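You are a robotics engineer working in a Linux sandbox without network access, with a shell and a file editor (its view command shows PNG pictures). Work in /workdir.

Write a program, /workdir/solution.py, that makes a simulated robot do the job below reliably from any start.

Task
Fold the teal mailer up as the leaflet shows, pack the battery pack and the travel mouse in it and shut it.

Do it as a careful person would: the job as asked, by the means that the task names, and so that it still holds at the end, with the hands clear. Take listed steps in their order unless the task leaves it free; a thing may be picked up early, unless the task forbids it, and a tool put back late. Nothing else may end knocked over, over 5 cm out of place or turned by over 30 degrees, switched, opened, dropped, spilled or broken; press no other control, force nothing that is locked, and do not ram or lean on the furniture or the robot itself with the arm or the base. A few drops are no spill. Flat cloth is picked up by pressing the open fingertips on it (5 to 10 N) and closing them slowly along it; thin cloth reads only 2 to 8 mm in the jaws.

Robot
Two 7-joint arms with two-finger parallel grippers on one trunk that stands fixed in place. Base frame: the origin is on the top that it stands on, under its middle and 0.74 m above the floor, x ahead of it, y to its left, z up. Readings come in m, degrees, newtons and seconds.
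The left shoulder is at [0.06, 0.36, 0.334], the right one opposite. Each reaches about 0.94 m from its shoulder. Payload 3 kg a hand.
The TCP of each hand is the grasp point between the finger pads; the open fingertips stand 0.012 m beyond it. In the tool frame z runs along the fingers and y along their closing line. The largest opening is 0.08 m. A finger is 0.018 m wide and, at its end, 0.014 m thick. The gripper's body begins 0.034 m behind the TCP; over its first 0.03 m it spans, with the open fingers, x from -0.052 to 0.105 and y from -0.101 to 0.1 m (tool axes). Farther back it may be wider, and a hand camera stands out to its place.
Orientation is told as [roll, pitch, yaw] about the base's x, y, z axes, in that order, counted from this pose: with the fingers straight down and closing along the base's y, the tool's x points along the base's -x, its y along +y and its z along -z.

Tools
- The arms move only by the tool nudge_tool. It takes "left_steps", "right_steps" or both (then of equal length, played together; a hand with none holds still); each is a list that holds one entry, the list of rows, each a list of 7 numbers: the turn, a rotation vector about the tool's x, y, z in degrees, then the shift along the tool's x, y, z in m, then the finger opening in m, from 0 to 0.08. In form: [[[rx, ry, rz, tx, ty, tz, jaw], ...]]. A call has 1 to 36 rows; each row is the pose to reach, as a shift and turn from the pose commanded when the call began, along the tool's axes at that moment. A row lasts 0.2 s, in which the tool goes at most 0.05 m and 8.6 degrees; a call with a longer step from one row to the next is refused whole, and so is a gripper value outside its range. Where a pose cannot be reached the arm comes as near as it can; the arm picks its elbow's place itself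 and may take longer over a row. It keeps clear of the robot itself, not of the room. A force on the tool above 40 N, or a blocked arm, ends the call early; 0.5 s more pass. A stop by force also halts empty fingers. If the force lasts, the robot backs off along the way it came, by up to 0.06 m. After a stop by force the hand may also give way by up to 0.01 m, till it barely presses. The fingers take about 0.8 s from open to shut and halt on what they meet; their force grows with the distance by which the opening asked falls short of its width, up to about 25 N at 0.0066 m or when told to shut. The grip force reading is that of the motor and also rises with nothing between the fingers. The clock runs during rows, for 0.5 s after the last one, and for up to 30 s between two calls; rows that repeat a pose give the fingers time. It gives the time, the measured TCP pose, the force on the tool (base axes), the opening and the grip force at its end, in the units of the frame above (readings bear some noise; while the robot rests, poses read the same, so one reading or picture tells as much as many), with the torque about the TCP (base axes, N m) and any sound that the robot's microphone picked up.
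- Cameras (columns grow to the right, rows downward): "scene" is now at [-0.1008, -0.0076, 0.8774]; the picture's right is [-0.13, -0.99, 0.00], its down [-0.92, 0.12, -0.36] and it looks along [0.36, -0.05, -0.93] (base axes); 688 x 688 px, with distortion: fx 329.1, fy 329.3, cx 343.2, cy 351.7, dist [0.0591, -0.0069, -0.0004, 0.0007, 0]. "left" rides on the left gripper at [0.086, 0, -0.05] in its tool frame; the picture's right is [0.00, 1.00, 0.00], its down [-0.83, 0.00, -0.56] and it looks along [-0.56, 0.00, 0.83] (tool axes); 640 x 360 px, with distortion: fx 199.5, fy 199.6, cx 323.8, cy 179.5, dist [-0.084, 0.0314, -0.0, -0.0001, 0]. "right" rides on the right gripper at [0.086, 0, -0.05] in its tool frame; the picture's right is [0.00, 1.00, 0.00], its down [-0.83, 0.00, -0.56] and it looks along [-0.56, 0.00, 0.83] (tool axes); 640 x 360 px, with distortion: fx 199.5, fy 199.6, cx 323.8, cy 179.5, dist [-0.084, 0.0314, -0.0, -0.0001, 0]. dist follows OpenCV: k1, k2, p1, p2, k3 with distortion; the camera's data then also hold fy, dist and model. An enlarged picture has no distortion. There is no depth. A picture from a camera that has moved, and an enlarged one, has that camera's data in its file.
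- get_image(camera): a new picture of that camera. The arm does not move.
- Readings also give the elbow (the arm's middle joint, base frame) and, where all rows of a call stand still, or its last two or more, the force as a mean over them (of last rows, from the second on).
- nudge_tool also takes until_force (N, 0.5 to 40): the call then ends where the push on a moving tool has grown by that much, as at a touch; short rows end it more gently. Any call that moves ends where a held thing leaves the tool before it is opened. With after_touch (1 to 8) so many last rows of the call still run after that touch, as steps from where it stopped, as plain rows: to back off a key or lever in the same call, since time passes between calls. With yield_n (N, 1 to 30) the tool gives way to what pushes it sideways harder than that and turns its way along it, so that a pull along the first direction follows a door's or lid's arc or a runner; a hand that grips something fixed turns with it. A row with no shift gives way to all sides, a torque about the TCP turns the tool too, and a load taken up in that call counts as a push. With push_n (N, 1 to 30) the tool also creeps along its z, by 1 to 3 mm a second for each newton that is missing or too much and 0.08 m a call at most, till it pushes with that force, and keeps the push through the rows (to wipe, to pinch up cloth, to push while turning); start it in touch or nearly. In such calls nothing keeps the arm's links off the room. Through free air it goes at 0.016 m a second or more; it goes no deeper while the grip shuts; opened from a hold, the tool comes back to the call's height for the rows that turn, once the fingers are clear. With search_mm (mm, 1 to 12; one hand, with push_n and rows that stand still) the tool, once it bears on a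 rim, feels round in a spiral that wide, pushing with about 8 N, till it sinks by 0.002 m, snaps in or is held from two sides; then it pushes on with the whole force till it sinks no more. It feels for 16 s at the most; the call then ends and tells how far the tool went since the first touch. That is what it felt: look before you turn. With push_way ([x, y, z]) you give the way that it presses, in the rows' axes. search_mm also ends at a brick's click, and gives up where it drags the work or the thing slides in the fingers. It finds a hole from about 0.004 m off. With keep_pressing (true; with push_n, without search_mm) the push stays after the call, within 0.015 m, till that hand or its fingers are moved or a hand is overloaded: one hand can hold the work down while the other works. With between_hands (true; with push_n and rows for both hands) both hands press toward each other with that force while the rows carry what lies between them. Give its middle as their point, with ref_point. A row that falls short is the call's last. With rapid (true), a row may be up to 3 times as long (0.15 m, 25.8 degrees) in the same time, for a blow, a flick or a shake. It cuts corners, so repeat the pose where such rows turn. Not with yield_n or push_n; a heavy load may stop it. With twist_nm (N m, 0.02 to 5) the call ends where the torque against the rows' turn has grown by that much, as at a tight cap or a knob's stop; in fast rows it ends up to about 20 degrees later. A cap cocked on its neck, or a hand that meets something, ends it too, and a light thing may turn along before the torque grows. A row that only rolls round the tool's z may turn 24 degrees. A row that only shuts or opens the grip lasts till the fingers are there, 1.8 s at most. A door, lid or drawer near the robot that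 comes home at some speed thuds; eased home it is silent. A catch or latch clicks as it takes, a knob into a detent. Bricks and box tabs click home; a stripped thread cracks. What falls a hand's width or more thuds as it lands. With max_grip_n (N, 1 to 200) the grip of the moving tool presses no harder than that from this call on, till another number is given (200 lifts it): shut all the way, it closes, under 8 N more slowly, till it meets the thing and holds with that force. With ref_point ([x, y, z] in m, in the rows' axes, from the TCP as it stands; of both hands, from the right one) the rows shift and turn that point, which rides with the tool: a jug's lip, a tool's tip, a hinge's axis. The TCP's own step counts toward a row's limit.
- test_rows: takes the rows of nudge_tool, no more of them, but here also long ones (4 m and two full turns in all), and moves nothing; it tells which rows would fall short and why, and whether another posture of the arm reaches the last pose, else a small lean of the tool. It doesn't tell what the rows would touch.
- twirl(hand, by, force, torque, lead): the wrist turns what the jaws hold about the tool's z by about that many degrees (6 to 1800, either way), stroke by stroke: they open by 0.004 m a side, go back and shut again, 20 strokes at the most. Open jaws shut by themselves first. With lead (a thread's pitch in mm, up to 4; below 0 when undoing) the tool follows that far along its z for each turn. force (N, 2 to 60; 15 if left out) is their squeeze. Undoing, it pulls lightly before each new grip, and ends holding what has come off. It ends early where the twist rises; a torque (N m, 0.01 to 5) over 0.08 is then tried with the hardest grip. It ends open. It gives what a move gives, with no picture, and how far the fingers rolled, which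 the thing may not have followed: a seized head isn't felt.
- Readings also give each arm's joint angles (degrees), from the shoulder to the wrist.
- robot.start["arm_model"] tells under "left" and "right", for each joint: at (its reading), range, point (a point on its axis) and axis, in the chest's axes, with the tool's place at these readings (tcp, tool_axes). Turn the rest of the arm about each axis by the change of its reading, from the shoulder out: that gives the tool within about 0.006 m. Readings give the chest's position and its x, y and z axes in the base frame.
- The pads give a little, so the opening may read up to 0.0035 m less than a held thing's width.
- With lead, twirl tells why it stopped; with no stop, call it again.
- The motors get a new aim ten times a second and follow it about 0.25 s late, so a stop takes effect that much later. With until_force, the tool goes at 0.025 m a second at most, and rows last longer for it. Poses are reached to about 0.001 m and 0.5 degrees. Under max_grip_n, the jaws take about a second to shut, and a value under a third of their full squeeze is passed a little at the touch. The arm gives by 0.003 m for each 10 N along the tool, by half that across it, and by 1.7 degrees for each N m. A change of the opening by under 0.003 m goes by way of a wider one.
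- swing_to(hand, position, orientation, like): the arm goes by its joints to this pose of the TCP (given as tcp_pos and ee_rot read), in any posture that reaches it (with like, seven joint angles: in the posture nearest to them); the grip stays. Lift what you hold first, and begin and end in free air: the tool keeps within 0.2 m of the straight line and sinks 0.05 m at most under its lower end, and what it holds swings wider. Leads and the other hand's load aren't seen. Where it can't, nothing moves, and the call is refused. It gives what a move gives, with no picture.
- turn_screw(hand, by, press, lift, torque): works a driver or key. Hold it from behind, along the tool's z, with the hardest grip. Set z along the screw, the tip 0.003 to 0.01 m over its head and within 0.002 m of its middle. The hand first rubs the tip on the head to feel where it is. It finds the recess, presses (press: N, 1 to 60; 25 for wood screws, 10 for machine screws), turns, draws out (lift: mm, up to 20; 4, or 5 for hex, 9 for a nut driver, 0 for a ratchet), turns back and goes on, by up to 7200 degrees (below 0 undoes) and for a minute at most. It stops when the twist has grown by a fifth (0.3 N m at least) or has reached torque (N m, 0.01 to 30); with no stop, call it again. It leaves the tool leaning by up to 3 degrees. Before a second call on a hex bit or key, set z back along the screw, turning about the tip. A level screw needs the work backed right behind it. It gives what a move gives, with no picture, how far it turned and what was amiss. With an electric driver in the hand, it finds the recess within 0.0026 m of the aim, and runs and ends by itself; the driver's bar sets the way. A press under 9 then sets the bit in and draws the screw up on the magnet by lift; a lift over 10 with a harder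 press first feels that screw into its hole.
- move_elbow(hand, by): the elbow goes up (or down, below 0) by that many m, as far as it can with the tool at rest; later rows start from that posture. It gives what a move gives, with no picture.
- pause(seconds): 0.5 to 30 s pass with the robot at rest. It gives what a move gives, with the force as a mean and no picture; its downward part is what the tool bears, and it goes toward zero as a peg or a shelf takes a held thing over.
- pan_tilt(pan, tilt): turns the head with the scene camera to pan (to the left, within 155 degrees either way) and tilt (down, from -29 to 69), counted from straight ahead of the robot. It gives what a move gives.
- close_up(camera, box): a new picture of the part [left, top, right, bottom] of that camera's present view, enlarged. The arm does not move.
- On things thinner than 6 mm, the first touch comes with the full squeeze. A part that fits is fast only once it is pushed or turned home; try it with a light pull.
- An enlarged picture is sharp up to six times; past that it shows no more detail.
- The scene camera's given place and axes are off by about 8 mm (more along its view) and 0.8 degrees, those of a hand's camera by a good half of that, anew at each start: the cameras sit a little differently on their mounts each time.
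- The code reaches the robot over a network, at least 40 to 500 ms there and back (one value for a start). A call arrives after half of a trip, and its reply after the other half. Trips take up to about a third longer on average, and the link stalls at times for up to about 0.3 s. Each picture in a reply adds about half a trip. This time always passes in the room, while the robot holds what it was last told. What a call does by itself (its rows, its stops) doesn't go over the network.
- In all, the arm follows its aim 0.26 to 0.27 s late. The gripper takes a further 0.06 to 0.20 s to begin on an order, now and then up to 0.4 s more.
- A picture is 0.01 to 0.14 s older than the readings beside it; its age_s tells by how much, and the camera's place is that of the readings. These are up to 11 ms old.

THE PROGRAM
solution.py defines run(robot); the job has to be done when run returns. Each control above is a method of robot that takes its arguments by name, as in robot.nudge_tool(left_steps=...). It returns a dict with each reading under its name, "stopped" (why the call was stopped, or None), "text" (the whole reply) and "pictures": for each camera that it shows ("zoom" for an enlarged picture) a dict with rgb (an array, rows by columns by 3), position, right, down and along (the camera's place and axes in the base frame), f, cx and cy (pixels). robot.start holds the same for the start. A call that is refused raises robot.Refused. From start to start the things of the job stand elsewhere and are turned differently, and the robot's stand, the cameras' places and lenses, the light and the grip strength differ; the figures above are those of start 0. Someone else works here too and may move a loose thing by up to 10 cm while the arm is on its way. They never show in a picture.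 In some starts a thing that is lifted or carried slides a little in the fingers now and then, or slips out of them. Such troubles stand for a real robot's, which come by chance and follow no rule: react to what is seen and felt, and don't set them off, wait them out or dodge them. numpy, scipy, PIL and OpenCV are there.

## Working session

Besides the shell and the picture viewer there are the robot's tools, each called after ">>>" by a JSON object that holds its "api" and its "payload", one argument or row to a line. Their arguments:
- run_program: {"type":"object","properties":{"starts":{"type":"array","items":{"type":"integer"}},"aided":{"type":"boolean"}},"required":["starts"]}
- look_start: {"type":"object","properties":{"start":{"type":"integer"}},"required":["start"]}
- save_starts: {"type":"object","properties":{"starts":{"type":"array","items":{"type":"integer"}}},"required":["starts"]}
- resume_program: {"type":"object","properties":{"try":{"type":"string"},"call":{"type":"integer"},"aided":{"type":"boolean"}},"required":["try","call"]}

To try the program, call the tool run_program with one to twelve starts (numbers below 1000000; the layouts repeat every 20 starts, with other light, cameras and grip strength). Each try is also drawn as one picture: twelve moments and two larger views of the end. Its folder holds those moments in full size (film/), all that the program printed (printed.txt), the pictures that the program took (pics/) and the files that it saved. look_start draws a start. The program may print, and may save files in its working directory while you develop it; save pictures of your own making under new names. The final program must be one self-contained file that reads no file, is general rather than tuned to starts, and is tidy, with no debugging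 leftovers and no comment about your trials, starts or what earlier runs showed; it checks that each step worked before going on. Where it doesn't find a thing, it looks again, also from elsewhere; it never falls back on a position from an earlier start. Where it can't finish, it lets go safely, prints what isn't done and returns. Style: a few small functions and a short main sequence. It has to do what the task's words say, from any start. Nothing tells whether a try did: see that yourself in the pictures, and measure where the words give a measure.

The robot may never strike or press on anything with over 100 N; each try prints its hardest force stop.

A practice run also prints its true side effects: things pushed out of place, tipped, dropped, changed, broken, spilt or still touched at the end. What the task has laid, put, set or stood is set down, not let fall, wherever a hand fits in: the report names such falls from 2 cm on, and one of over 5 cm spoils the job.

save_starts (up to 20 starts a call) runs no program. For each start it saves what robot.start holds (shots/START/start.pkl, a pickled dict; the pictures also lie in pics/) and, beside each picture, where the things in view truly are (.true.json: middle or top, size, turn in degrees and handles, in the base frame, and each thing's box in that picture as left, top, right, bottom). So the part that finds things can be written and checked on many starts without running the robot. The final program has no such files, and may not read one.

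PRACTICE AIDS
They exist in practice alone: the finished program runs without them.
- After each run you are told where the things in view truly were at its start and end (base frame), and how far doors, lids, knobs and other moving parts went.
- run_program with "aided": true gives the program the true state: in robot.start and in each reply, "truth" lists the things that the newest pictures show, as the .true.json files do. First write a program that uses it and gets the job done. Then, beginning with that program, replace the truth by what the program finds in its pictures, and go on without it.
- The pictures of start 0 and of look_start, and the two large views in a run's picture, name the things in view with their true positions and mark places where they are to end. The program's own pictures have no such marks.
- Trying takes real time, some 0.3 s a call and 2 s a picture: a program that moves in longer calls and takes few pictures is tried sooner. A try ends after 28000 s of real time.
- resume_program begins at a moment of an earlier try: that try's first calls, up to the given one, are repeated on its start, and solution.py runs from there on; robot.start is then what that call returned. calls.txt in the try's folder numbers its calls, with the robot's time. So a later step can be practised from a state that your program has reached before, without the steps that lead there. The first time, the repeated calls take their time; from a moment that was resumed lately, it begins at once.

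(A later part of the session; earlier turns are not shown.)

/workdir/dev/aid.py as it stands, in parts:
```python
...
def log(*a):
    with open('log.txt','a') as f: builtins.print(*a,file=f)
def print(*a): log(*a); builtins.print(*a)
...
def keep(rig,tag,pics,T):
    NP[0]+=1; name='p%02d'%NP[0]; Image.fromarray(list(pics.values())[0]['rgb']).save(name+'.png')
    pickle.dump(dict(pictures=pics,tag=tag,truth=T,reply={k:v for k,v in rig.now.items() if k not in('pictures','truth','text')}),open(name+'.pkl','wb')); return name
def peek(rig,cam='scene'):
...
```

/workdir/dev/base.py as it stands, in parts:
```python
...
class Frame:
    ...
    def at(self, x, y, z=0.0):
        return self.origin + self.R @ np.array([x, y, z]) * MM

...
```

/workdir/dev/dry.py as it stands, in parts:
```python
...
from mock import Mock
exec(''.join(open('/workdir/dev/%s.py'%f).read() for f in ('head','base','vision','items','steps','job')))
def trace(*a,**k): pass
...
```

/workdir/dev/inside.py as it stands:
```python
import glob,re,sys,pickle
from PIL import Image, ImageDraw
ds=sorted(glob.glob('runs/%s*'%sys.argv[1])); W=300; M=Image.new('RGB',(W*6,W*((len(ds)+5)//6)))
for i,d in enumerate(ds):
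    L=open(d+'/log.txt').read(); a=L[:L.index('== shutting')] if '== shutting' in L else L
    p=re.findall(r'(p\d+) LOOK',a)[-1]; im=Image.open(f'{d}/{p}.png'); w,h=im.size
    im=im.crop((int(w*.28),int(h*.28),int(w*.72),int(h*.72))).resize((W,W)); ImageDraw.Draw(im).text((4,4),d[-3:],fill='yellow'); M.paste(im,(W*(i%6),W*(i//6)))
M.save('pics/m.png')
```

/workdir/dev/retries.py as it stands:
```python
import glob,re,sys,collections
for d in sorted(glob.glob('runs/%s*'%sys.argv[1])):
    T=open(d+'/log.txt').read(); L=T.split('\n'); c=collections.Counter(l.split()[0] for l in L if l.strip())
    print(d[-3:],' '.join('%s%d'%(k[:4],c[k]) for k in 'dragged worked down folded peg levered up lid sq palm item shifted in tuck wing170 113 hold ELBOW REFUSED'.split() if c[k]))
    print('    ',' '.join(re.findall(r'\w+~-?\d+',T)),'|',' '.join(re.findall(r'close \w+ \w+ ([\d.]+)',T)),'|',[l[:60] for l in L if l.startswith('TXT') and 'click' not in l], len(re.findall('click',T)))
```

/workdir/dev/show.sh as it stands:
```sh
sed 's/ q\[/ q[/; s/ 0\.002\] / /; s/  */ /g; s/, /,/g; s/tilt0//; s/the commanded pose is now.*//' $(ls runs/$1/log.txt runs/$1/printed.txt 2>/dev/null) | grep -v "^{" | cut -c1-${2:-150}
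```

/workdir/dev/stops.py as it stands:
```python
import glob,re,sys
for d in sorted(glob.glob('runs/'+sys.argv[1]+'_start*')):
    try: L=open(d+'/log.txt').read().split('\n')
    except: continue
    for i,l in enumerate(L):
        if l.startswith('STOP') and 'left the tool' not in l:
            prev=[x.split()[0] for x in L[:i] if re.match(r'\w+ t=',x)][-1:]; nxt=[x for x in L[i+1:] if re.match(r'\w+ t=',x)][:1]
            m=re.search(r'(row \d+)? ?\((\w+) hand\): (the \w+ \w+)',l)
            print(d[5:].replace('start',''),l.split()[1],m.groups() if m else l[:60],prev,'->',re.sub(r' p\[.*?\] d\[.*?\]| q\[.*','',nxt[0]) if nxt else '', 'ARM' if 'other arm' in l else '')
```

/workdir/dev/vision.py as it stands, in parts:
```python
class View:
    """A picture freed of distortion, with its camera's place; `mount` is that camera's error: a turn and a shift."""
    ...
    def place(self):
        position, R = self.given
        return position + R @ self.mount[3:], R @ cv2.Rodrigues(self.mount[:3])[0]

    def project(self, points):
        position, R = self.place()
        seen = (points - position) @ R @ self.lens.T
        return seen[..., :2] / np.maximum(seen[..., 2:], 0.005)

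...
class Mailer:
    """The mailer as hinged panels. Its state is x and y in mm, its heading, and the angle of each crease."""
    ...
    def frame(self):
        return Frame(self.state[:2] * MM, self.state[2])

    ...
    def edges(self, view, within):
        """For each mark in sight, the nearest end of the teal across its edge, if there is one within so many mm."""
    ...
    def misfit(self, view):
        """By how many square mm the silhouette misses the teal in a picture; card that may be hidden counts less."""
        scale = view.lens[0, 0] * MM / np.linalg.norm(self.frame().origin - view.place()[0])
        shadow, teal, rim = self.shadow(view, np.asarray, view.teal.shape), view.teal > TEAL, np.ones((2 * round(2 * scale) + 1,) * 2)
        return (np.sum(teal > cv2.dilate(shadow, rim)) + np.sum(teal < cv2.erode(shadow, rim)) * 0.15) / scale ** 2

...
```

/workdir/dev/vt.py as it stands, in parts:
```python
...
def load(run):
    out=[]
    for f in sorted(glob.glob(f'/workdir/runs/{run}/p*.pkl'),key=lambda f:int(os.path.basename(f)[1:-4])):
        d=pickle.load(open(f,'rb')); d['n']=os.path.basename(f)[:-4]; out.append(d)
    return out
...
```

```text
truly, parts that move: teal mailer tuck flap turns from 90 (shut) to 0 (open) degrees: -0 at the start, -8.7 to 110.2 on the way, 87.6 at the end; teal mailer right inner wall turns from 90 (shut) to 0 (open) degrees: 0 at the start, 0 to 116.9 on the way, 90.4 at the end; teal mailer right lid wing turns from 90 (shut) to 0 (open) degrees: 0 at the start, -0.1 to 164 on the way, 97.1 at the end; teal mailer right back ear turns from 90 (shut) to 0 (open) degrees: 0 at the start, 0 to 164.8 on the way, 89.5 at the end; teal mailer right wall top turns from 90 (shut) to 0 (open) degrees: 0 at the start,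 -0.4 to 91.4 on the way, 88.9 at the end; teal mailer right outer wall turns from 90 (shut) to 0 (open) degrees: -0 at the start, -0 to 90.4 on the way, 89.5 at the end; teal mailer lid turns from 90 (shut) to 0 (open) degrees: -0 at the start, -14 to 92.1 on the way, 91.9 at the end; teal mailer left lid wing turns from 90 (shut) to 0 (open) degrees: 0 at the start, -0.1 to 164.4 on the way, 95.7 at the end
The mailer is folded, packed and shut.

start 154: the program ran to its end; ended at 1275 s after 526 calls; force stops 2, the hardest at 40 N; side effects: none; picture: runs/087_start154/film.png
truly, at the start (base frame, m): teal mailer middle [0.029, -0.159, 0.002], turned -91.0 degrees; battery pack middle [0.305, -0.357, 0.008], turned 94.0 degrees; teal mailer inside top [0.033, -0.159, 0.003], turned -91.0 degrees; travel mouse middle [0.238, 0.229, 0.013], turned -172.0 degrees; keypad leaflet middle [0.639, -0.19, 0.133], turned -90.0 degrees; trackball leaflet middle [0.639, -0.62, 0.133], turned -90.0 degrees; teal mailer right lid wing middle [0.194, -0.262, 0.002], turned to 0.0 degrees (shut 90.0, open 0.0); teal mailer tuck flap middle [0.273, -0.162, 0.002], turned to -0.0 degrees (shut 90.0, open 0.0); mailer leaflet middle [0.642, 0.249, 0.133], turned -92.0 degrees
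truly, at the end (base frame, m): teal mailer middle [0.396, 0.0, 0.002], turned -91.0 degrees; red trackball ball middle [0.272, 0.328, 0.024], turned 1.0 degrees; small white dish middle [0.272, 0.328, 0.01], turned 1.0 degrees; mailer leaflet middle [0.645, 0.249, 0.133], turned -91.0 degrees; keypad leaflet middle [0.641, -0.191, 0.133], turned -91.0 degrees; teal mailer left wall top middle [0.398, 0.088, 0.061], turned to 88.4 degrees (shut 90.0, open 0.0); teal mailer right wall top middle [0.393, -0.087, 0.061], turned to 87.7 degrees (shut 90.0, open 0.0); blue test plug middle [0.408, 0.545, 0.006], turned -90.0 degrees; teal mailer left outer wall middle [0.398, 0.091, 0.031], turned to 89.5 degrees (shut 90.0, open 0.0); teal mailer right outer wall middle [0.393, -0.091, 0.031], turned to 89.5 degrees (shut 90.0, open 0.0); teal mailer left inner wall middle [0.398, 0.084, 0.032], turned to 90.9 degrees (shut 90.0, open 0.0); teal mailer right inner wall middle [0.393, -0.084, 0.032], turned to 91.6 degrees (shut 90.0, open 0.0); teal mailer left lid wing middle [0.399, 0.078, 0.037], turned to 94.9 degrees (shut 90.0, open 0.0); teal mailer right lid wing middle [0.395, -0.076, 0.037], turned to 97.9 degrees (shut 90.0, open 0.0); blue test lead middle [0.309, 0.587, 0.003]; blue test plug middle [0.408, 0.629, 0.006], turned -90.0 degrees
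truly, parts that move: teal mailer right lid wing turns from 90 (shut) to 0 (open) degrees: 0 at the start, -0.1 to 165.1 on the way, 97.9 at the end; teal mailer tuck flap turns from 90 (shut) to 0 (open) degrees: -0 at the start, -8.4 to 109.5 on the way, 87.3 at the end; teal mailer lid turns from 90 (shut) to 0 (open) degrees: -0 at the start, -14 to 92.5 on the way, 92.2 at the end; teal mailer right back ear turns from 90 (shut) to 0 (open) degrees: 0 at the start, 0 to 164.7 on the way, 89.4 at the end; teal mailer left lid wing turns from 90 (shut) to 0 (open) degrees: 0 at the start, -0.1 to 164.3 on the way, 94.9 at the end; teal mailer left back ear turns from 90 (shut) to 0 (open) degrees: 0 at the start, 0 to 163.8 on the way, 89.4 at the end; teal mailer back wall turns from 90 (shut) to 0 (open) degrees: -0 at the start, -0.1 to 92.6 on the way, 90.3 at the end; teal mailer left outer wall turns from 90 (shut) to 0 (open) degrees: -0 at the start, -0 to 90.5 on the way, 89.5 at the end
The mailer is folded, packed and shut.

start 157: the program ran to its end; ended at 870 s after 412 calls; force stops 0; side effects: none; picture: runs/087_start157/film.png
truly, at the start (base frame, m): teal mailer middle [0.305, -0.087, 0.002], turned 103.0 degrees; battery pack middle [0.339, 0.166, 0.008], turned 170.0 degrees; teal mailer inside top [0.301, -0.088, 0.003], turned 103.0 degrees; travel mouse middle [0.305, -0.48, 0.013], turned 96.0 degrees; teal mailer front wall middle [0.386, -0.068, 0.002], turned to 0.0 degrees (shut 90.0, open 0.0); teal mailer right front ear middle [0.36, 0.04, 0.002], turned to -0.0 degrees (shut 90.0, open 0.0); teal mailer left front ear middle [0.411, -0.176, 0.002], turned to -0.0 degrees (shut 90.0, open 0.0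); teal mailer left inner wall middle [0.348, -0.268, 0.002], turned to 0.0 degrees (shut 90.0, open 0.0); teal mailer left wall top middle [0.34, -0.236, 0.002], turned to 0.0 degrees (shut 90.0, open 0.0); teal mailer right outer wall middle [0.278, 0.03, 0.002], turned to -0.0 degrees (shut 90.0, open 0.0); teal mailer left outer wall middle [0.333, -0.204, 0.002], turned to -0.0 degrees (shut 90.0, open 0.0); teal mailer right wall top middle [0.27, 0.062, 0.002], turned to 0.0 degrees (shut 90.0, open 0.0); teal mailer right inner wall middle [0.263, 0.094, 0.002], turned to 0.0 degrees (shut 90.0, open 0.0); teal mailer left back ear middle [0.251, -0.214, 0.002], turned to 0.0 degrees (shut 90.0, open 0.0)
truly, at the end (base frame, m): teal mailer middle [0.398, -0.002, 0.002], turned -92.0 degrees; teal mailer right wall top middle [0.395, -0.09, 0.061], turned to 88.5 degrees (shut 90.0, open 0.0); teal mailer left wall top middle [0.4, 0.085, 0.061], turned to 89.4 degrees (shut 90.0, open 0.0); teal mailer right outer wall middle [0.395, -0.093, 0.031], turned to 89.5 degrees (shut 90.0, open 0.0); teal mailer left outer wall middle [0.401, 0.089, 0.031], turned to 89.5 degrees (shut 90.0, open 0.0); teal mailer right inner wall middle [0.395, -0.086, 0.032], turned to 90.8 degrees (shut 90.0, open 0.0); teal mailer right lid wing middle [0.397, -0.079, 0.037], turned to 97.1 degrees (shut 90.0, open 0.0); teal mailer left inner wall middle [0.4, 0.081, 0.032], turned to 90.0 degrees (shut 90.0, open 0.0); teal mailer left lid wing middle [0.401, 0.075, 0.037], turned to 96.7 degrees (shut 90.0, open 0.0); teal mailer lid middle [0.398, -0.002, 0.058], turned to 91.5 degrees (shut 90.0, open 0.0); teal mailer back wall middle [0.451, -0.004, 0.031], turned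 to 91.1 degrees (shut 90.0, open 0.0); teal mailer tuck flap middle [0.347, -0.001, 0.03], turned to 88.1 degrees (shut 90.0, open 0.0); teal mailer front wall middle [0.344, -0.001, 0.031], turned to 89.4 degrees (shut 90.0, open 0.0); red trackball ball middle [0.101, -0.564, 0.024], turned 166.0 degrees
truly, parts that move: teal mailer front wall turns from 90 (shut) to 0 (open) degrees: 0 at the start, 0 to 146.7 on the way, 89.4 at the end; teal mailer right front ear turns from 90 (shut) to 0 (open) degrees: -0 at the start, -24 to 163.5 on the way, 89.5 at the end; teal mailer left front ear turns from 90 (shut) to 0 (open) degrees: -0 at the start, -24 to 163.4 on the way, 89.5 at the end; teal mailer left inner wall turns from 90 (shut) to 0 (open) degrees: 0 at the start, 0 to 110.3 on the way, 90 at the end; teal mailer left wall top turns from 90 (shut) to 0 (open) degrees: 0 at the start, -0.2 to 94.9 on the way, 89.4 at the end; teal mailer right outer wall turns from 90 (shut) to 0 (open) degrees: -0 at the start, -0 to 90.5 on the way, 89.5 at the end; teal mailer left outer wall turns from 90 (shut) to 0 (open) degrees: -0 at the start, -0 to 90.5 on the way, 89.5 at the end; teal mailer right wall top turns from 90 (shut) to 0 (open) degrees: 0 at the start, -0.3 to 92.1 on the way, 88.5 at the end
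The mailer is folded, packed and shut.

start 158: the program ran to its end; ended at 902 s after 421 calls; force stops 2, the hardest at 40 N; side effects: none; picture: runs/087_start158/film.png
truly, at the start (base frame, m): teal mailer middle [0.28, -0.054, 0.002], turned 87.0 degrees; battery pack middle [0.104, 0.174, 0.008], turned -4.0 degrees; teal mailer inside top [0.276, -0.054, 0.003], turned 87.0 degrees; travel mouse middle [0.305, -0.38, 0.013], turned 96.0 degrees; teal mailer left front ear middle [0.356, -0.169, 0.002], turned to -0.0 degrees (shut 90.0, open 0.0); teal mailer left inner wall middle [0.27, -0.239, 0.002], turned to 0.0 degrees (shut 90.0, open 0.0); teal mailer left wall top middle [0.272, -0.207, 0.002], turned to 0.0 degrees (shut 90.0, open 0.0); teal mailer left outer wall middle [0.274, -0.174, 0.002], turned to -0.0 degrees (shut 90.0, open 0.0); teal mailer right front ear middle [0.368, 0.053, 0.002], turned to -0.0 degrees (shut 90.0, open 0.0); teal mailer front wall middle [0.363, -0.058, 0.002], turned to 0.0 degrees (shut 90.0, open 0.0); teal mailer left back ear middle [0.192, -0.161, 0.002], turned to 0.0 degrees (shut 90.0, open 0.0); teal mailer right outer wall middle [0.286, 0.066, 0.002], turned to -0.0 degrees (shut 90.0, open 0.0)
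truly, at the end (base frame, m): teal mailer middle [0.396, 0.001, 0.002], turned -90.0 degrees; teal mailer left wall top middle [0.396, 0.089, 0.061], turned to 88.3 degrees (shut 90.0, open 0.0); teal mailer right wall top middle [0.396, -0.087, 0.061], turned to 88.5 degrees (shut 90.0, open 0.0); teal mailer left outer wall middle [0.396, 0.092, 0.031], turned to 89.5 degrees (shut 90.0, open 0.0); teal mailer right outer wall middle [0.396, -0.09, 0.031], turned to 89.5 degrees (shut 90.0, open 0.0); teal mailer left inner wall middle [0.396, 0.085, 0.032], turned to 91.0 degrees (shut 90.0, open 0.0); teal mailer right inner wall middle [0.396, -0.083, 0.032], turned to 90.8 degrees (shut 90.0, open 0.0); teal mailer left lid wing middle [0.398, 0.078, 0.037], turned to 96.4 degrees (shut 90.0, open 0.0); teal mailer right lid wing middle [0.397, -0.077, 0.037], turned to 94.8 degrees (shut 90.0, open 0.0); teal mailer lid middle [0.397, 0.001, 0.058], turned to 92.2 degrees (shut 90.0, open 0.0); teal mailer back wall middle [0.45, 0.001, 0.031], turned to 90.3 degrees (shut 90.0, open 0.0); red trackball ball middle [0.133, -0.527, 0.024], turned -153.0 degrees; teal mailer tuck flap middle [0.345, 0.001, 0.03], turned to 87.3 degrees (shut 90.0, open 0.0); teal mailer front wall middle [0.342, 0.001, 0.031], turned to 90.0 degrees (shut 90.0, open 0.0); small white dish middle [0.133, -0.527, 0.01], turned -153.0 degrees
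truly, parts that move: teal mailer left front ear turns from 90 (shut) to 0 (open) degrees: -0 at the start, -24.7 to 163.1 on the way, 89.5 at the end; teal mailer left inner wall turns from 90 (shut) to 0 (open) degrees: 0 at the start, 0 to 116.8 on the way, 91 at the end; teal mailer left wall top turns from 90 (shut) to 0 (open) degrees: 0 at the start, -0.3 to 96.6 on the way, 88.3 at the end; teal mailer left outer wall turns from 90 (shut) to 0 (open) degrees: -0 at the start, -0.1 to 90.4 on the way, 89.5 at the end; teal mailer right front ear turns from 90 (shut) to 0 (open) degrees: -0 at the start, -24.7 to 160.5 on the way, 89.5 at the end; teal mailer front wall turns from 90 (shut) to 0 (open) degrees: 0 at the start, 0 to 146.9 on the way, 90 at the end; teal mailer left back ear turns from 90 (shut) to 0 (open) degrees: 0 at the start, 0 to 163.3 on the way, 89.5 at the end; teal mailer right outer wall turns from 90 (shut) to 0 (open) degrees: -0 at the start, -0 to 90.6 on the way, 89.5 at the end
The mailer is folded, packed and shut.
```

```bash
cd /workdir; python dev/stops.py '087' | cut -c1-160; python dev/retries.py 087 | cut -c1-330 | sed 's/FW~-\?[01] //g'; python dev/inside.py 087
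```

```text
087_132 480.4 ('row 6', 'left', 'the force on') ['jaw'] -> jaw t=482 r F[-1.3, 3.6, 4.3] g0.0103 
087_134 726.8 ('row 10', 'left', 'the force on') ['over'] -> 145 t=728 r F[0.6, -0.7, -1.1] g0.0336 
087_134 727.8 ('row 1', 'left', 'the force on') ['over'] -> 145 t=728 r F[0.6, -0.7, -1.1] g0.0336 
087_135 550.4 ('row 3', 'left', 'the force on') ['jaw'] -> jaw t=552 r F[1.6, 2.5, 0.0] g0.0103 
087_136 868.1 ('row 23', 'right', 'the force on') ['tuck'] -> twisted t=868 r F[-3.6, 2.6, 0.3] g0.0029 
087_138 492.7 ('row 10', 'left', 'the force on') ['over'] -> 145 t=494 r F[-0.5, 1.0, 2.0] g0.0338 
087_154 90.8 ('row 3', 'left', 'the force on') ['shifted'] -> dragged t=91 l F[0.9, -0.6, 0.7] g0.0796 
087_154 785.5 ('row 4', 'left', 'the force on') ['jaw'] -> jaw t=787 r F[-4.7, -2.5, 8.2] g0.0103 
087_158 102.3 ('row 2', 'left', 'the force on') ['dragged'] -> dragged t=102 l F[-0.3, -0.4, -0.8] g0.0801 
087_158 553.5 ('row 2', 'left', 'the force on') ['145'] -> jaw t=555 r F[1.2, 1.9, 1.7] g0.0283 
132 drag2 down3 fold1 peg2 leve2 up2 lid1 sq2 palm2 item4 shif2 in2 tuck1 wing2 1131 hold1
     FW~57 FW~87 RFE~84 RBE~84 FW~88 LFE~83 LBE~83 LOW~39 BW~84 ROW~41 lid~-12 LW~-3 tuck~0 lid~3 LW~104 tuck~-4 lid~3 RW~0 tuck~-4 lid~-1 RW~100 tuck~44 lid~88 | 0.85 0.84 0.95 0.96 | [] 4
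133 drag1 down3 fold1 peg2 leve2 up2 lid1 sq2 palm2 item4 shif2 in2 tuck1 wing2 1131 hold1
     FW~57 FW~87 RFE~88 RBE~87 FW~88 LFE~86 LBE~86 LOW~40 BW~82 ROW~41 lid~-10 LW~-4 tuck~-2 lid~3 LW~114 tuck~-3 lid~3 RW~1 tuck~-3 lid~-1 RW~99 tuck~44 lid~89 | 0.87 0.79 0.82 0.96 0.98 | [] 4
134 drag3 down4 fold3 peg2 leve4 up2 lid1 sq2 palm2 item4 shif2 in2 tuck1 wing2 1131 hold1 ELBO1
     FW~55 FW~56 FW~88 RFE~87 RBE~86 FW~88 LFE~87 LBE~85 LOW~40 FW~88 BW~17 BW~85 ROW~41 lid~-12 LW~-2 tuck~-0 lid~3 LW~99 tuck~-2 lid~3 RW~1 tuck~-2 lid~-1 RW~97 tuck~45 lid~89 | 0.98 0.93 0.86 0.91 | [] 4
135 drag2 down4 fold1 peg2 leve2 up2 lid1 sq2 palm2 item5 shif3 in2 tuck1 wing2 1131 hold1 ELBO2
     FW~56 FW~56 FW~87 RFE~83 RBE~84 FW~88 LFE~84 LBE~84 LOW~39 BW~84 ROW~41 lid~-12 LW~-1 tuck~0 lid~2 LW~101 tuck~-2 lid~3 RW~1 tuck~-3 lid~-1 RW~115 tuck~97 lid~89 | 0.99 0.80 0.88 0.94 0.97 | [] 4
136 drag2 work1 down3 fold1 peg2 leve2 up2 lid1 sq2 palm2 item4 shif2 in2 tuck2 wing2 1131 hold1
     FW~56 FW~88 RFE~86 RBE~84 FW~87 LFE~88 LBE~84 LOW~41 BW~83 ROW~38 lid~-10 LW~-1 tuck~1 lid~2 LW~111 tuck~-2 lid~3 RW~1 tuck~-3 lid~-2 RW~99 tuck~28 lid~-6 RW~98 tuck~53 lid~88 | 0.84 0.79 0.96 0.92 | [] 4
137 drag1 down3 fold1 peg2 leve2 up2 lid1 sq2 palm2 item5 shif2 in2 tuck1 wing2 1131 hold1
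     FW~56 FW~88 RFE~84 RBE~84 FW~88 LFE~85 LBE~85 LOW~41 BW~83 ROW~38 lid~-12 LW~-1 tuck~2 lid~1 LW~98 tuck~-1 lid~1 RW~3 tuck~-1 lid~-0 RW~99 tuck~45 lid~88 | 0.84 0.87 0.93 0.94 0.94 | [] 4
138 drag2 down3 fold1 peg2 leve2 up2 lid1 sq2 palm2 item4 shif2 in2 tuck1 wing2 1131 hold1
     FW~57 FW~88 RFE~84 RBE~84 FW~89 LFE~82 LBE~84 LOW~39 BW~83 ROW~41 lid~-10 LW~-4 tuck~-4 lid~3 LW~102 tuck~-3 lid~3 RW~3 tuck~-3 lid~1 RW~99 tuck~44 lid~100 | 0.77 0.82 0.92 0.96 | [] 4
139 drag1 down3 fold1 peg2 leve2 up2 lid1 sq2 palm2 item4 shif2 in2 tuck1 wing2 1131 hold1
     FW~57 FW~89 RFE~84 RBE~85 FW~89 LFE~84 LBE~84 LOW~41 BW~81 ROW~40 lid~-10 LW~-5 tuck~-2 lid~3 LW~101 tuck~-3 lid~3 RW~1 tuck~-4 lid~0 RW~100 tuck~45 lid~87 | 0.81 0.83 0.99 0.97 | [] 4
146 drag2 down4 fold2 peg2 leve3 up2 lid1 sq2 palm2 item5 shif2 in2 tuck1 wing2 1131 hold1 ELBO4
     FW~56 FW~56 FW~89 RFE~85 RBE~86 FW~88 LFE~88 LBE~85 LOW~41 FW~88 BW~19 BW~86 ROW~40 lid~-12 LW~-3 tuck~0 lid~2 LW~99 tuck~-1 lid~2 RW~3 tuck~-0 lid~-1 RW~99 tuck~44 lid~88 | 0.99 0.95 0.95 0.89 0.86 | [] 4
154 drag4 down4 fold2 peg2 leve3 up2 lid1 sq2 palm2 item6 shif4 in2 tuck1 wing2 1131 hold1 ELBO1
     FW~56 FW~57 FW~88 RFE~86 RBE~86 FW~87 LFE~86 LBE~86 LOW~42 FW~88 BW~18 BW~86 ROW~41 lid~-13 LW~-2 tuck~0 lid~1 LW~99 tuck~1 lid~1 RW~2 tuck~1 lid~-1 RW~100 tuck~45 lid~89 | 1.00 0.90 0.95 0.91 0.87 0.98 0.96 | [] 4
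157 drag2 down3 fold1 peg2 leve2 up2 lid1 sq2 palm2 item4 shif2 in2 tuck1 wing2 1131 hold1
     FW~56 FW~88 RFE~86 RBE~84 FW~88 LFE~86 LBE~85 LOW~40 BW~83 ROW~40 lid~-11 LW~-2 tuck~0 lid~3 LW~101 tuck~-2 lid~3 RW~2 tuck~-1 lid~-1 RW~100 tuck~43 lid~100 | 0.83 0.87 0.90 0.95 | [] 4
158 drag3 down3 fold1 peg2 leve2 up2 lid1 sq2 palm2 item4 shif2 in2 tuck1 wing2 1131 hold1
     FW~57 FW~88 RFE~85 RBE~85 FW~89 LFE~83 LBE~84 LOW~40 BW~83 ROW~40 lid~-11 LW~-3 tuck~-1 lid~4 LW~102 tuck~-5 lid~4 RW~0 tuck~-5 lid~-0 RW~97 tuck~45 lid~88 | 0.80 0.87 0.96 0.97 | [] 4
```

View /workdir/pics/m.png

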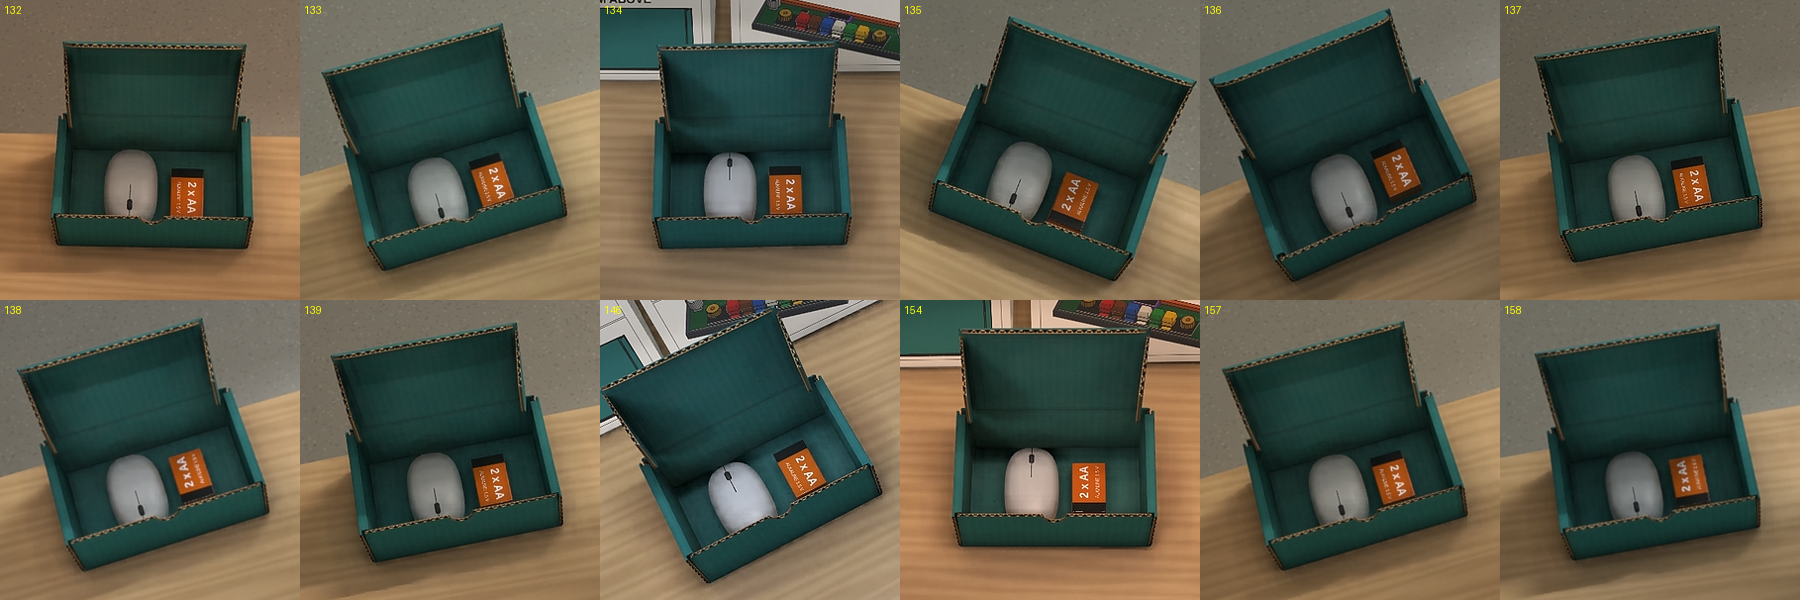

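```bash
cd /workdir && sh dev/show.sh 087_start136 230 | sed -n '/== the tuck/,/== shutting/p'; sh dev/show.sh 087_start135 200 | sed -n '/== the tuck/,/== shutting/p'; sh dev/show.sh 086_start124 200 | sed -n '/== the tuck/,/== shutting/p' | grep -v LOOK;  sh dev/show.sh 087_start137 170 | sed -n '/== the front/,/== the back/p' | grep -v "^push\|^lever"; sh dev/show.sh 087_start135 170 | sed -n '/== the front/,/== the ears/p;/ELBOW/p'
```

```text
== the tuck and the right wing 760.8 #362
 p43 LOOK t=761 #365 [0.7] lid~3 RW~1 tuck~-3 [ 0.356 -0.002] -90 | 
grip t=776 l p[0.3001,0.039,0.0497] d[ 0.1 -0.9 1.2] F[-0.5,1.8,2.5] g0.003 q[ 23 17 23 153 -29 13 -16]
tuck t=787 r p[0.4096,-0.0593,0.1972] d[-0.8 0.1 0.2] F[0.5,-0.9,0.3] g0.0026 q[ 32 -4 0 151 89 41 46]
twisted t=793 r p[0.4225,-0.0593,0.1625] d[-0.4 0. 0.5] F[-2.7,2.4,3.2] g0.0025 q[ 31 9 2 161 162 76 -82]
wing90 t=809 r p[0.3981,-0.0984,0.1265] d[-0.4 0.1 0.7] F[0.6,-2.1,-0.2] g0.0387 q[ 18 9 3 153 100 57 20]
STOP 814.0 #380 nudge_tool stopped in row 21 (right hand): the held thing left the tool; 
wing170 t=815 r p[0.4072,-0.0716,0.1259] d[ 0.6 -0.8 0.1] F[2.4,-2.1,2.2] g0.01 q[ 20 11 5 150 103 55 21]
 p44 LOOK t=840 #390 [0.51] lid~-2 RW~99 tuck~28 [ 0.355 -0.003] -90 | 
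grip t=852 l p[0.2987,0.0388,0.0491] d[-0.2 -0.2 0.6] F[0.2,0.3,-0.4] g0.0026 q[ 24 17 23 153 -30 13 -15]
tuck t=863 r p[0.4046,-0.0603,0.196] d[-0.3 -0.5 2.2] F[1.3,-0.4,5.1] g0.0027 q[ 33 -6 4 154 122 32 1]
STOP 868.1 #398 nudge_tool stopped in row 23 (right hand): the force on the tool passed its limit at 42 N (the readings are from after the stop); 
twisted t=868 r p[0.4162,-0.0585,0.1728] d[0. 0. 0.] F[-3.6,2.6,0.3] g0.0029 q[ 31 3 4 161 162 64 -74]
 p45 LOOK t=888 #408 [0.57] lid~-6 RW~98 tuck~53 [ 0.359 -0.003] -89 | 
== shutting the lid 888.0 #408
== the tuck and the right wing 758.6 #399
 p48 LOOK t=759 #402 [0.63] lid~3 RW~1 tuck~-3 [0.359 0.006] -91 | 
grip t=772 l p[0.3031,0.0484,0.0482] d[-0.4 0. -0.3] F[-0.6,0.8,-0.6] g0.0025 q[ 22 17 24 154 -31 13 -16]
tuck t=784 r p[0.4125,-0.0524,0.1972] d[-0. -0.1 0.2] F[0.0,-0.7,0.2] g0.0026 q[ 35 -3 -2 150 90 40 46]
twisted t=789 r p[0.4244,-0.0527,0.1626] d[-0.6 -0.2 0.6] F[-3.2,1.1,0.6] g0.0026 q[ 24 10 9 160 164 74 -82]
wing90 t=805 r p[0.4009,-0.092,0.1259] d[ 0.8 -0.6 0.1] F[0.7,-2.4,-1.1] g0.0396 q[ 20 9 2 152 102 56 20]
wing170 t=810 r p[0.4093,-0.0642,0.1262] d[ 0.7 -0.4 0.4] F[0.9,-1.8,0.2] g0.0101 q[ 22 11 4 149 105 54 22]
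 p49 LOOK t=833 #426 [0.51] lid~-1 RW~115 tuck~97 [0.358 0.005] -90 | 
== shutting the lid 832.8 #426
== the tuck and the right wing 735.6 #377
grip t=750 l p[0.3015,0.0393,0.0487] d[0.7 0.1 0.2] F[-0.1,-0.2,0.6] g0.0027 q[ 23 17 24 153 -30 13 -15]
tuck t=762 r p[0.4103,-0.0617,0.1965] d[ 0.1 -0.8 -0.4] F[0.6,-0.4,-0.4] g0.003 q[ 31 -4 0 151 88 41 47]
twisted t=768 r p[0.4231,-0.0612,0.1624] d[ 0.2 -0.2 0.4] F[-0.4,0.2,3.2] g0.0025 q[ 30 9 3 161 162 75 -82]
wing90 t=784 r p[0.3991,-0.0991,0.1269] d[0.9 0.9 1.1] F[-0.9,-0.7,1.0] g0.0394 q[ 18 8 3 153 101 56 20]
wing170 t=789 r p[0.407,-0.0717,0.1265] d[0.5 0.7 0.7] F[1.9,-1.1,0.7] g0.0114 q[ 20 10 5 150 103 55 21]
== shutting the lid 813.0 #404
== the front wall 56.5 #42
 p06 LOOK t=56 #45 [0.79] FW~0 [ 0.306 -0.087] 103 | 
dragged t=82 l p[0.4083,-0.0915,0.018] d[-0.2 0. 2.2] F[-4.5,0.3,9.4] g0.0798 q[ 51 44 -5 102 29 60 27]
 p07 LOOK t=88 #55 [0.05,0.77] FW~1 [ 0.419 -0.086] 103 | 
grip t=100 r p[0.5092,-0.0931,0.0261] d[-0.8 -1.8 0.2] F[0.5,-0.4,2.3] g0.0027 q[ 26 56 1 82 10 95 -80]
upright t=106 r p[0.4787,-0.0993,0.0425] d[-0.5 -1.1 0.5] F[0.3,0.4,0.4] g0.0027 q[ 34 24 -2 137 2 19 -72]
down t=116 r p[0.3192,-0.077,0.0418] d[-0.6 -0.4 -0.2] F[0.4,-0.9,0.9] g0.0027 q[ 79 17 -23 155 38 11 75]
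 p08 LOOK t=126 #69 [0.65] FW~56 [ 0.387 -0.061] -56 | 
folded t=147 r p[0.3831,-0.1027,0.0411] d[-1.3 -0.8 5.6] F[-9.1,-5.6,15.8] g0.0001 q[ 44 20 -6 158 -5 -13 10]
 p09 LOOK t=175 #80 [0.38,0.38] FW~88 [ 0.391 -0.062] -55 | 
== the ears 175.0 #80
peg t=188 r p[0.396,-0.1297,0.0271] d[ 0.1 -0.8 -1.1] F[0.7,-0.2,0.0] g0.0001 q[ -21 33 46 142 -43 34 -137]
 p10 LOOK t=215 #96 [0.6] RFE~84 RBE~84 [ 0.39 -0.061] -56 | 
 p11 LOOK t=221 #101 [0.8] [ 0.389 -0.061] -56 | 
grip t=229 r p[0.3572,-0.1144,0.0433] d[-0.2 -0.8 1.3] F[-0.5,0.4,0.4] g0.0024 q[ 38 15 1 157 -2 8 -83]
down t=236 r p[0.3218,0.0775,0.0431] d[2. 0.9 1.1] F[-0.2,-0.6,1.4] g0.0026 q[ 66 26 -6 134 8 20 -1]
 p12 LOOK t=244 #112 [0.82] FW~88 [0.381 0.067] -125 | 
peg t=268 l p[0.3857,0.1336,0.0282] d[-0.4 -0.9 0. ] F[0.3,-0.1,0.1] g0.0002 q[ -21 32 46 144 -42 33 -138]
 p13 LOOK t=294 #132 [0.52] LFE~85 LBE~85 [0.381 0.068] -125 | 
== the back wall and the left side 298.7 #133
== the front wall 55.3 #42
 p06 LOOK t=55 #45 [0.66] FW~-0 [0.3 0.211] 75 | 
dragged t=78 r p[0.3426,0.1073,0.0182] d[0.2 0.1 3.1] F[-3.2,0.4,12.7] g0.0797 q[ 57 40 -4 110 33 55 28]
 p07 LOOK t=85 #55 [0.06,0.75] FW~0 [0.362 0.137] 75 | 
dragged t=102 r p[0.3569,0.0833,0.0178] d[0.4 0.5 2.5] F[-1.3,3.7,9.7] g0.0798 q[ 52 38 -2 112 30 54 27]
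 p08 LOOK t=108 #64 [0.06,0.77] FW~0 [0.388 0.089] 75 | 
grip t=120 r p[0.4665,0.0429,0.0259] d[0.2 0.4 0. ] F[-1.5,0.1,1.9] g0.0025 q[ 33 53 0 88 37 83 -62]
upright t=125 r p[0.4357,0.0514,0.0439] d[-0.1 0.7 1.9] F[0.8,0.5,4.5] g0.0025 q[ 64 32 -15 124 18 26 -40]
down t=136 r p[0.2952,-0.0761,0.044] d[-0.6 0.5 2. ] F[0.5,0.8,3.0] g0.0021 q[ 94 18 -33 156 49 13 70]
 p09 LOOK t=147 #78 [0.66] FW~56 [ 0.342 -0.069] -56 | 
grip t=159 r p[0.2815,-0.079,0.0454] d[0.3 0.6 3.4] F[0.5,0.1,6.7] g0.0027 q[ 57 12 -4 162 5 6 105]
down t=162 r p[0.2954,-0.0773,0.0453] d[-0.4 -0.7 3.3] F[-1.5,-1.3,8.9] g0.0027 q[ 55 13 -4 160 6 7 101]
 p10 LOOK t=172 #89 [0.66] FW~56 [ 0.359 -0.06 ] -56 | 
folded t=192 r p[0.3545,-0.1014,0.0419] d[-1.2 -1. 6.4] F[-8.9,-8.7,16.8] g0.0 q[ 49 19 -6 162 0 -15 9]
 p11 LOOK t=220 #100 [0.41,0.41] FW~87 [ 0.36 -0.06] -55 | 
== the ears 220.1 #100
ELBOW 594 [0.1668,0.4329,0.6346] [-34 9 -1 158 -10 29 -10]
ELBOW 596 [0.1954,0.4528,0.6145] [-33 16 -3 158 -13 22 -9]
```

```bash
cd /workdir && cat > /tmp/tk.py <<'EOF'
import pickle,glob,re
exec(''.join(open('dev/%s.py'%f).read() for f in ('head','base','vision','items')))
from PIL import Image
rows=[]
for d,p in (('087_start136','p44'),('087_start135','p49'),('087_start137',None)):
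    if p is None:
        L=open(f'runs/{d}/log.txt').read(); p=re.findall(r'(p\d+) LOOK',L[:L.index('== shutting')])[-1]
    P=pickle.load(open(f'runs/{d}/{p}.pkl','rb')); _,ch,before,after,loose,mounts=P['tag']
    views=[View(P['pictures'][k],mounts['scene' if k=='zoom' else k]) for k in ('zoom','left','right')]
    m=Mailer(); m.loose=loose; m.state=after.copy(); m['right wing']=99
    for v,k in zip(views,'zlr'):
        out=[]
        for a in range(4,104,8):
            m['tuck']=a; out.append((len(m.edges(v,.8).owner),m.misfit(v)/35))
        o=np.array(out); print(d,k,'edges',(o[:,0]-o[:,0].min()).astype(int),'mis',(o[:,1]-o[:,1].min()).astype(int))
    m['tuck']=44; ims=[]
    for v in views:
        c=v.project(m.frame().at(0,50,150)); h=v.lens[0,0]*.14/np.linalg.norm(m.frame().at(0,50,150)-v.place()[0])
        ims.append(np.array(Image.fromarray(v.rgb.astype(np.uint8)).crop(tuple(int(x) for x in np.r_[c-h,c+h])).resize((330,330))))
    rows.append(np.hstack(ims))
print(list(range(4,104,8)))
Image.fromarray(np.vstack(rows)).save('pics/m.png')
EOF
python /tmp/tk.py
```

```text
087_start136 z edges [ 0  0  0 38 38  0  6 42 45 49 56 84 84] mis [28 22 16 10  3  0  0  0  0  0  0  0  0]
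087_start136 l edges [0 0 0 0 0 0 0 0 0 0 0 0 0] mis [ 0  5  9 13 16 18 19 19 18 15 12  8  4]
087_start136 r edges [ 0  0  0 10 11 11 16 13 11  7  6  6  6] mis [122  85  50  16   0   0   4  17  41  67  91 112 129]
087_start135 z edges [ 0  0  0 38 38  0  1 41 47 48 81 87 87] mis [29 24 17 10  3  0  0  0  0  0  0  0  0]
087_start135 l edges [0 0 0 0 0 0 0 0 0 0 0 0 0] mis [ 0  5 10 13 16 18 19 17 15 14 10  6  2]
087_start135 r edges [ 0  1  0 12 11 14 16 15 13 12 11 11 10] mis [17 10  4  0  2  4  4  4  2  1  0  1  7]
087_start137 z edges [ 0  0  0 24  0  0 21 28 30 29 32 31 35] mis [28 22 16  9  3  0  0  0  0  0  0  0  0]
087_start137 l edges [ 0  0  0 14 26 32 23 20 16 14  9  7  3] mis [130 100  61  27   5   0  12  28  47  63  81  98 113]
087_start137 r edges [ 0  0  0 24 34 48 36 27 23 20 17 13 10] mis [188 162 120  72  23   0  25  52  75 102 128 147 167]
[4, 12, 20, 28, 36, 44, 52, 60, 68, 76, 84, 92, 100]
```

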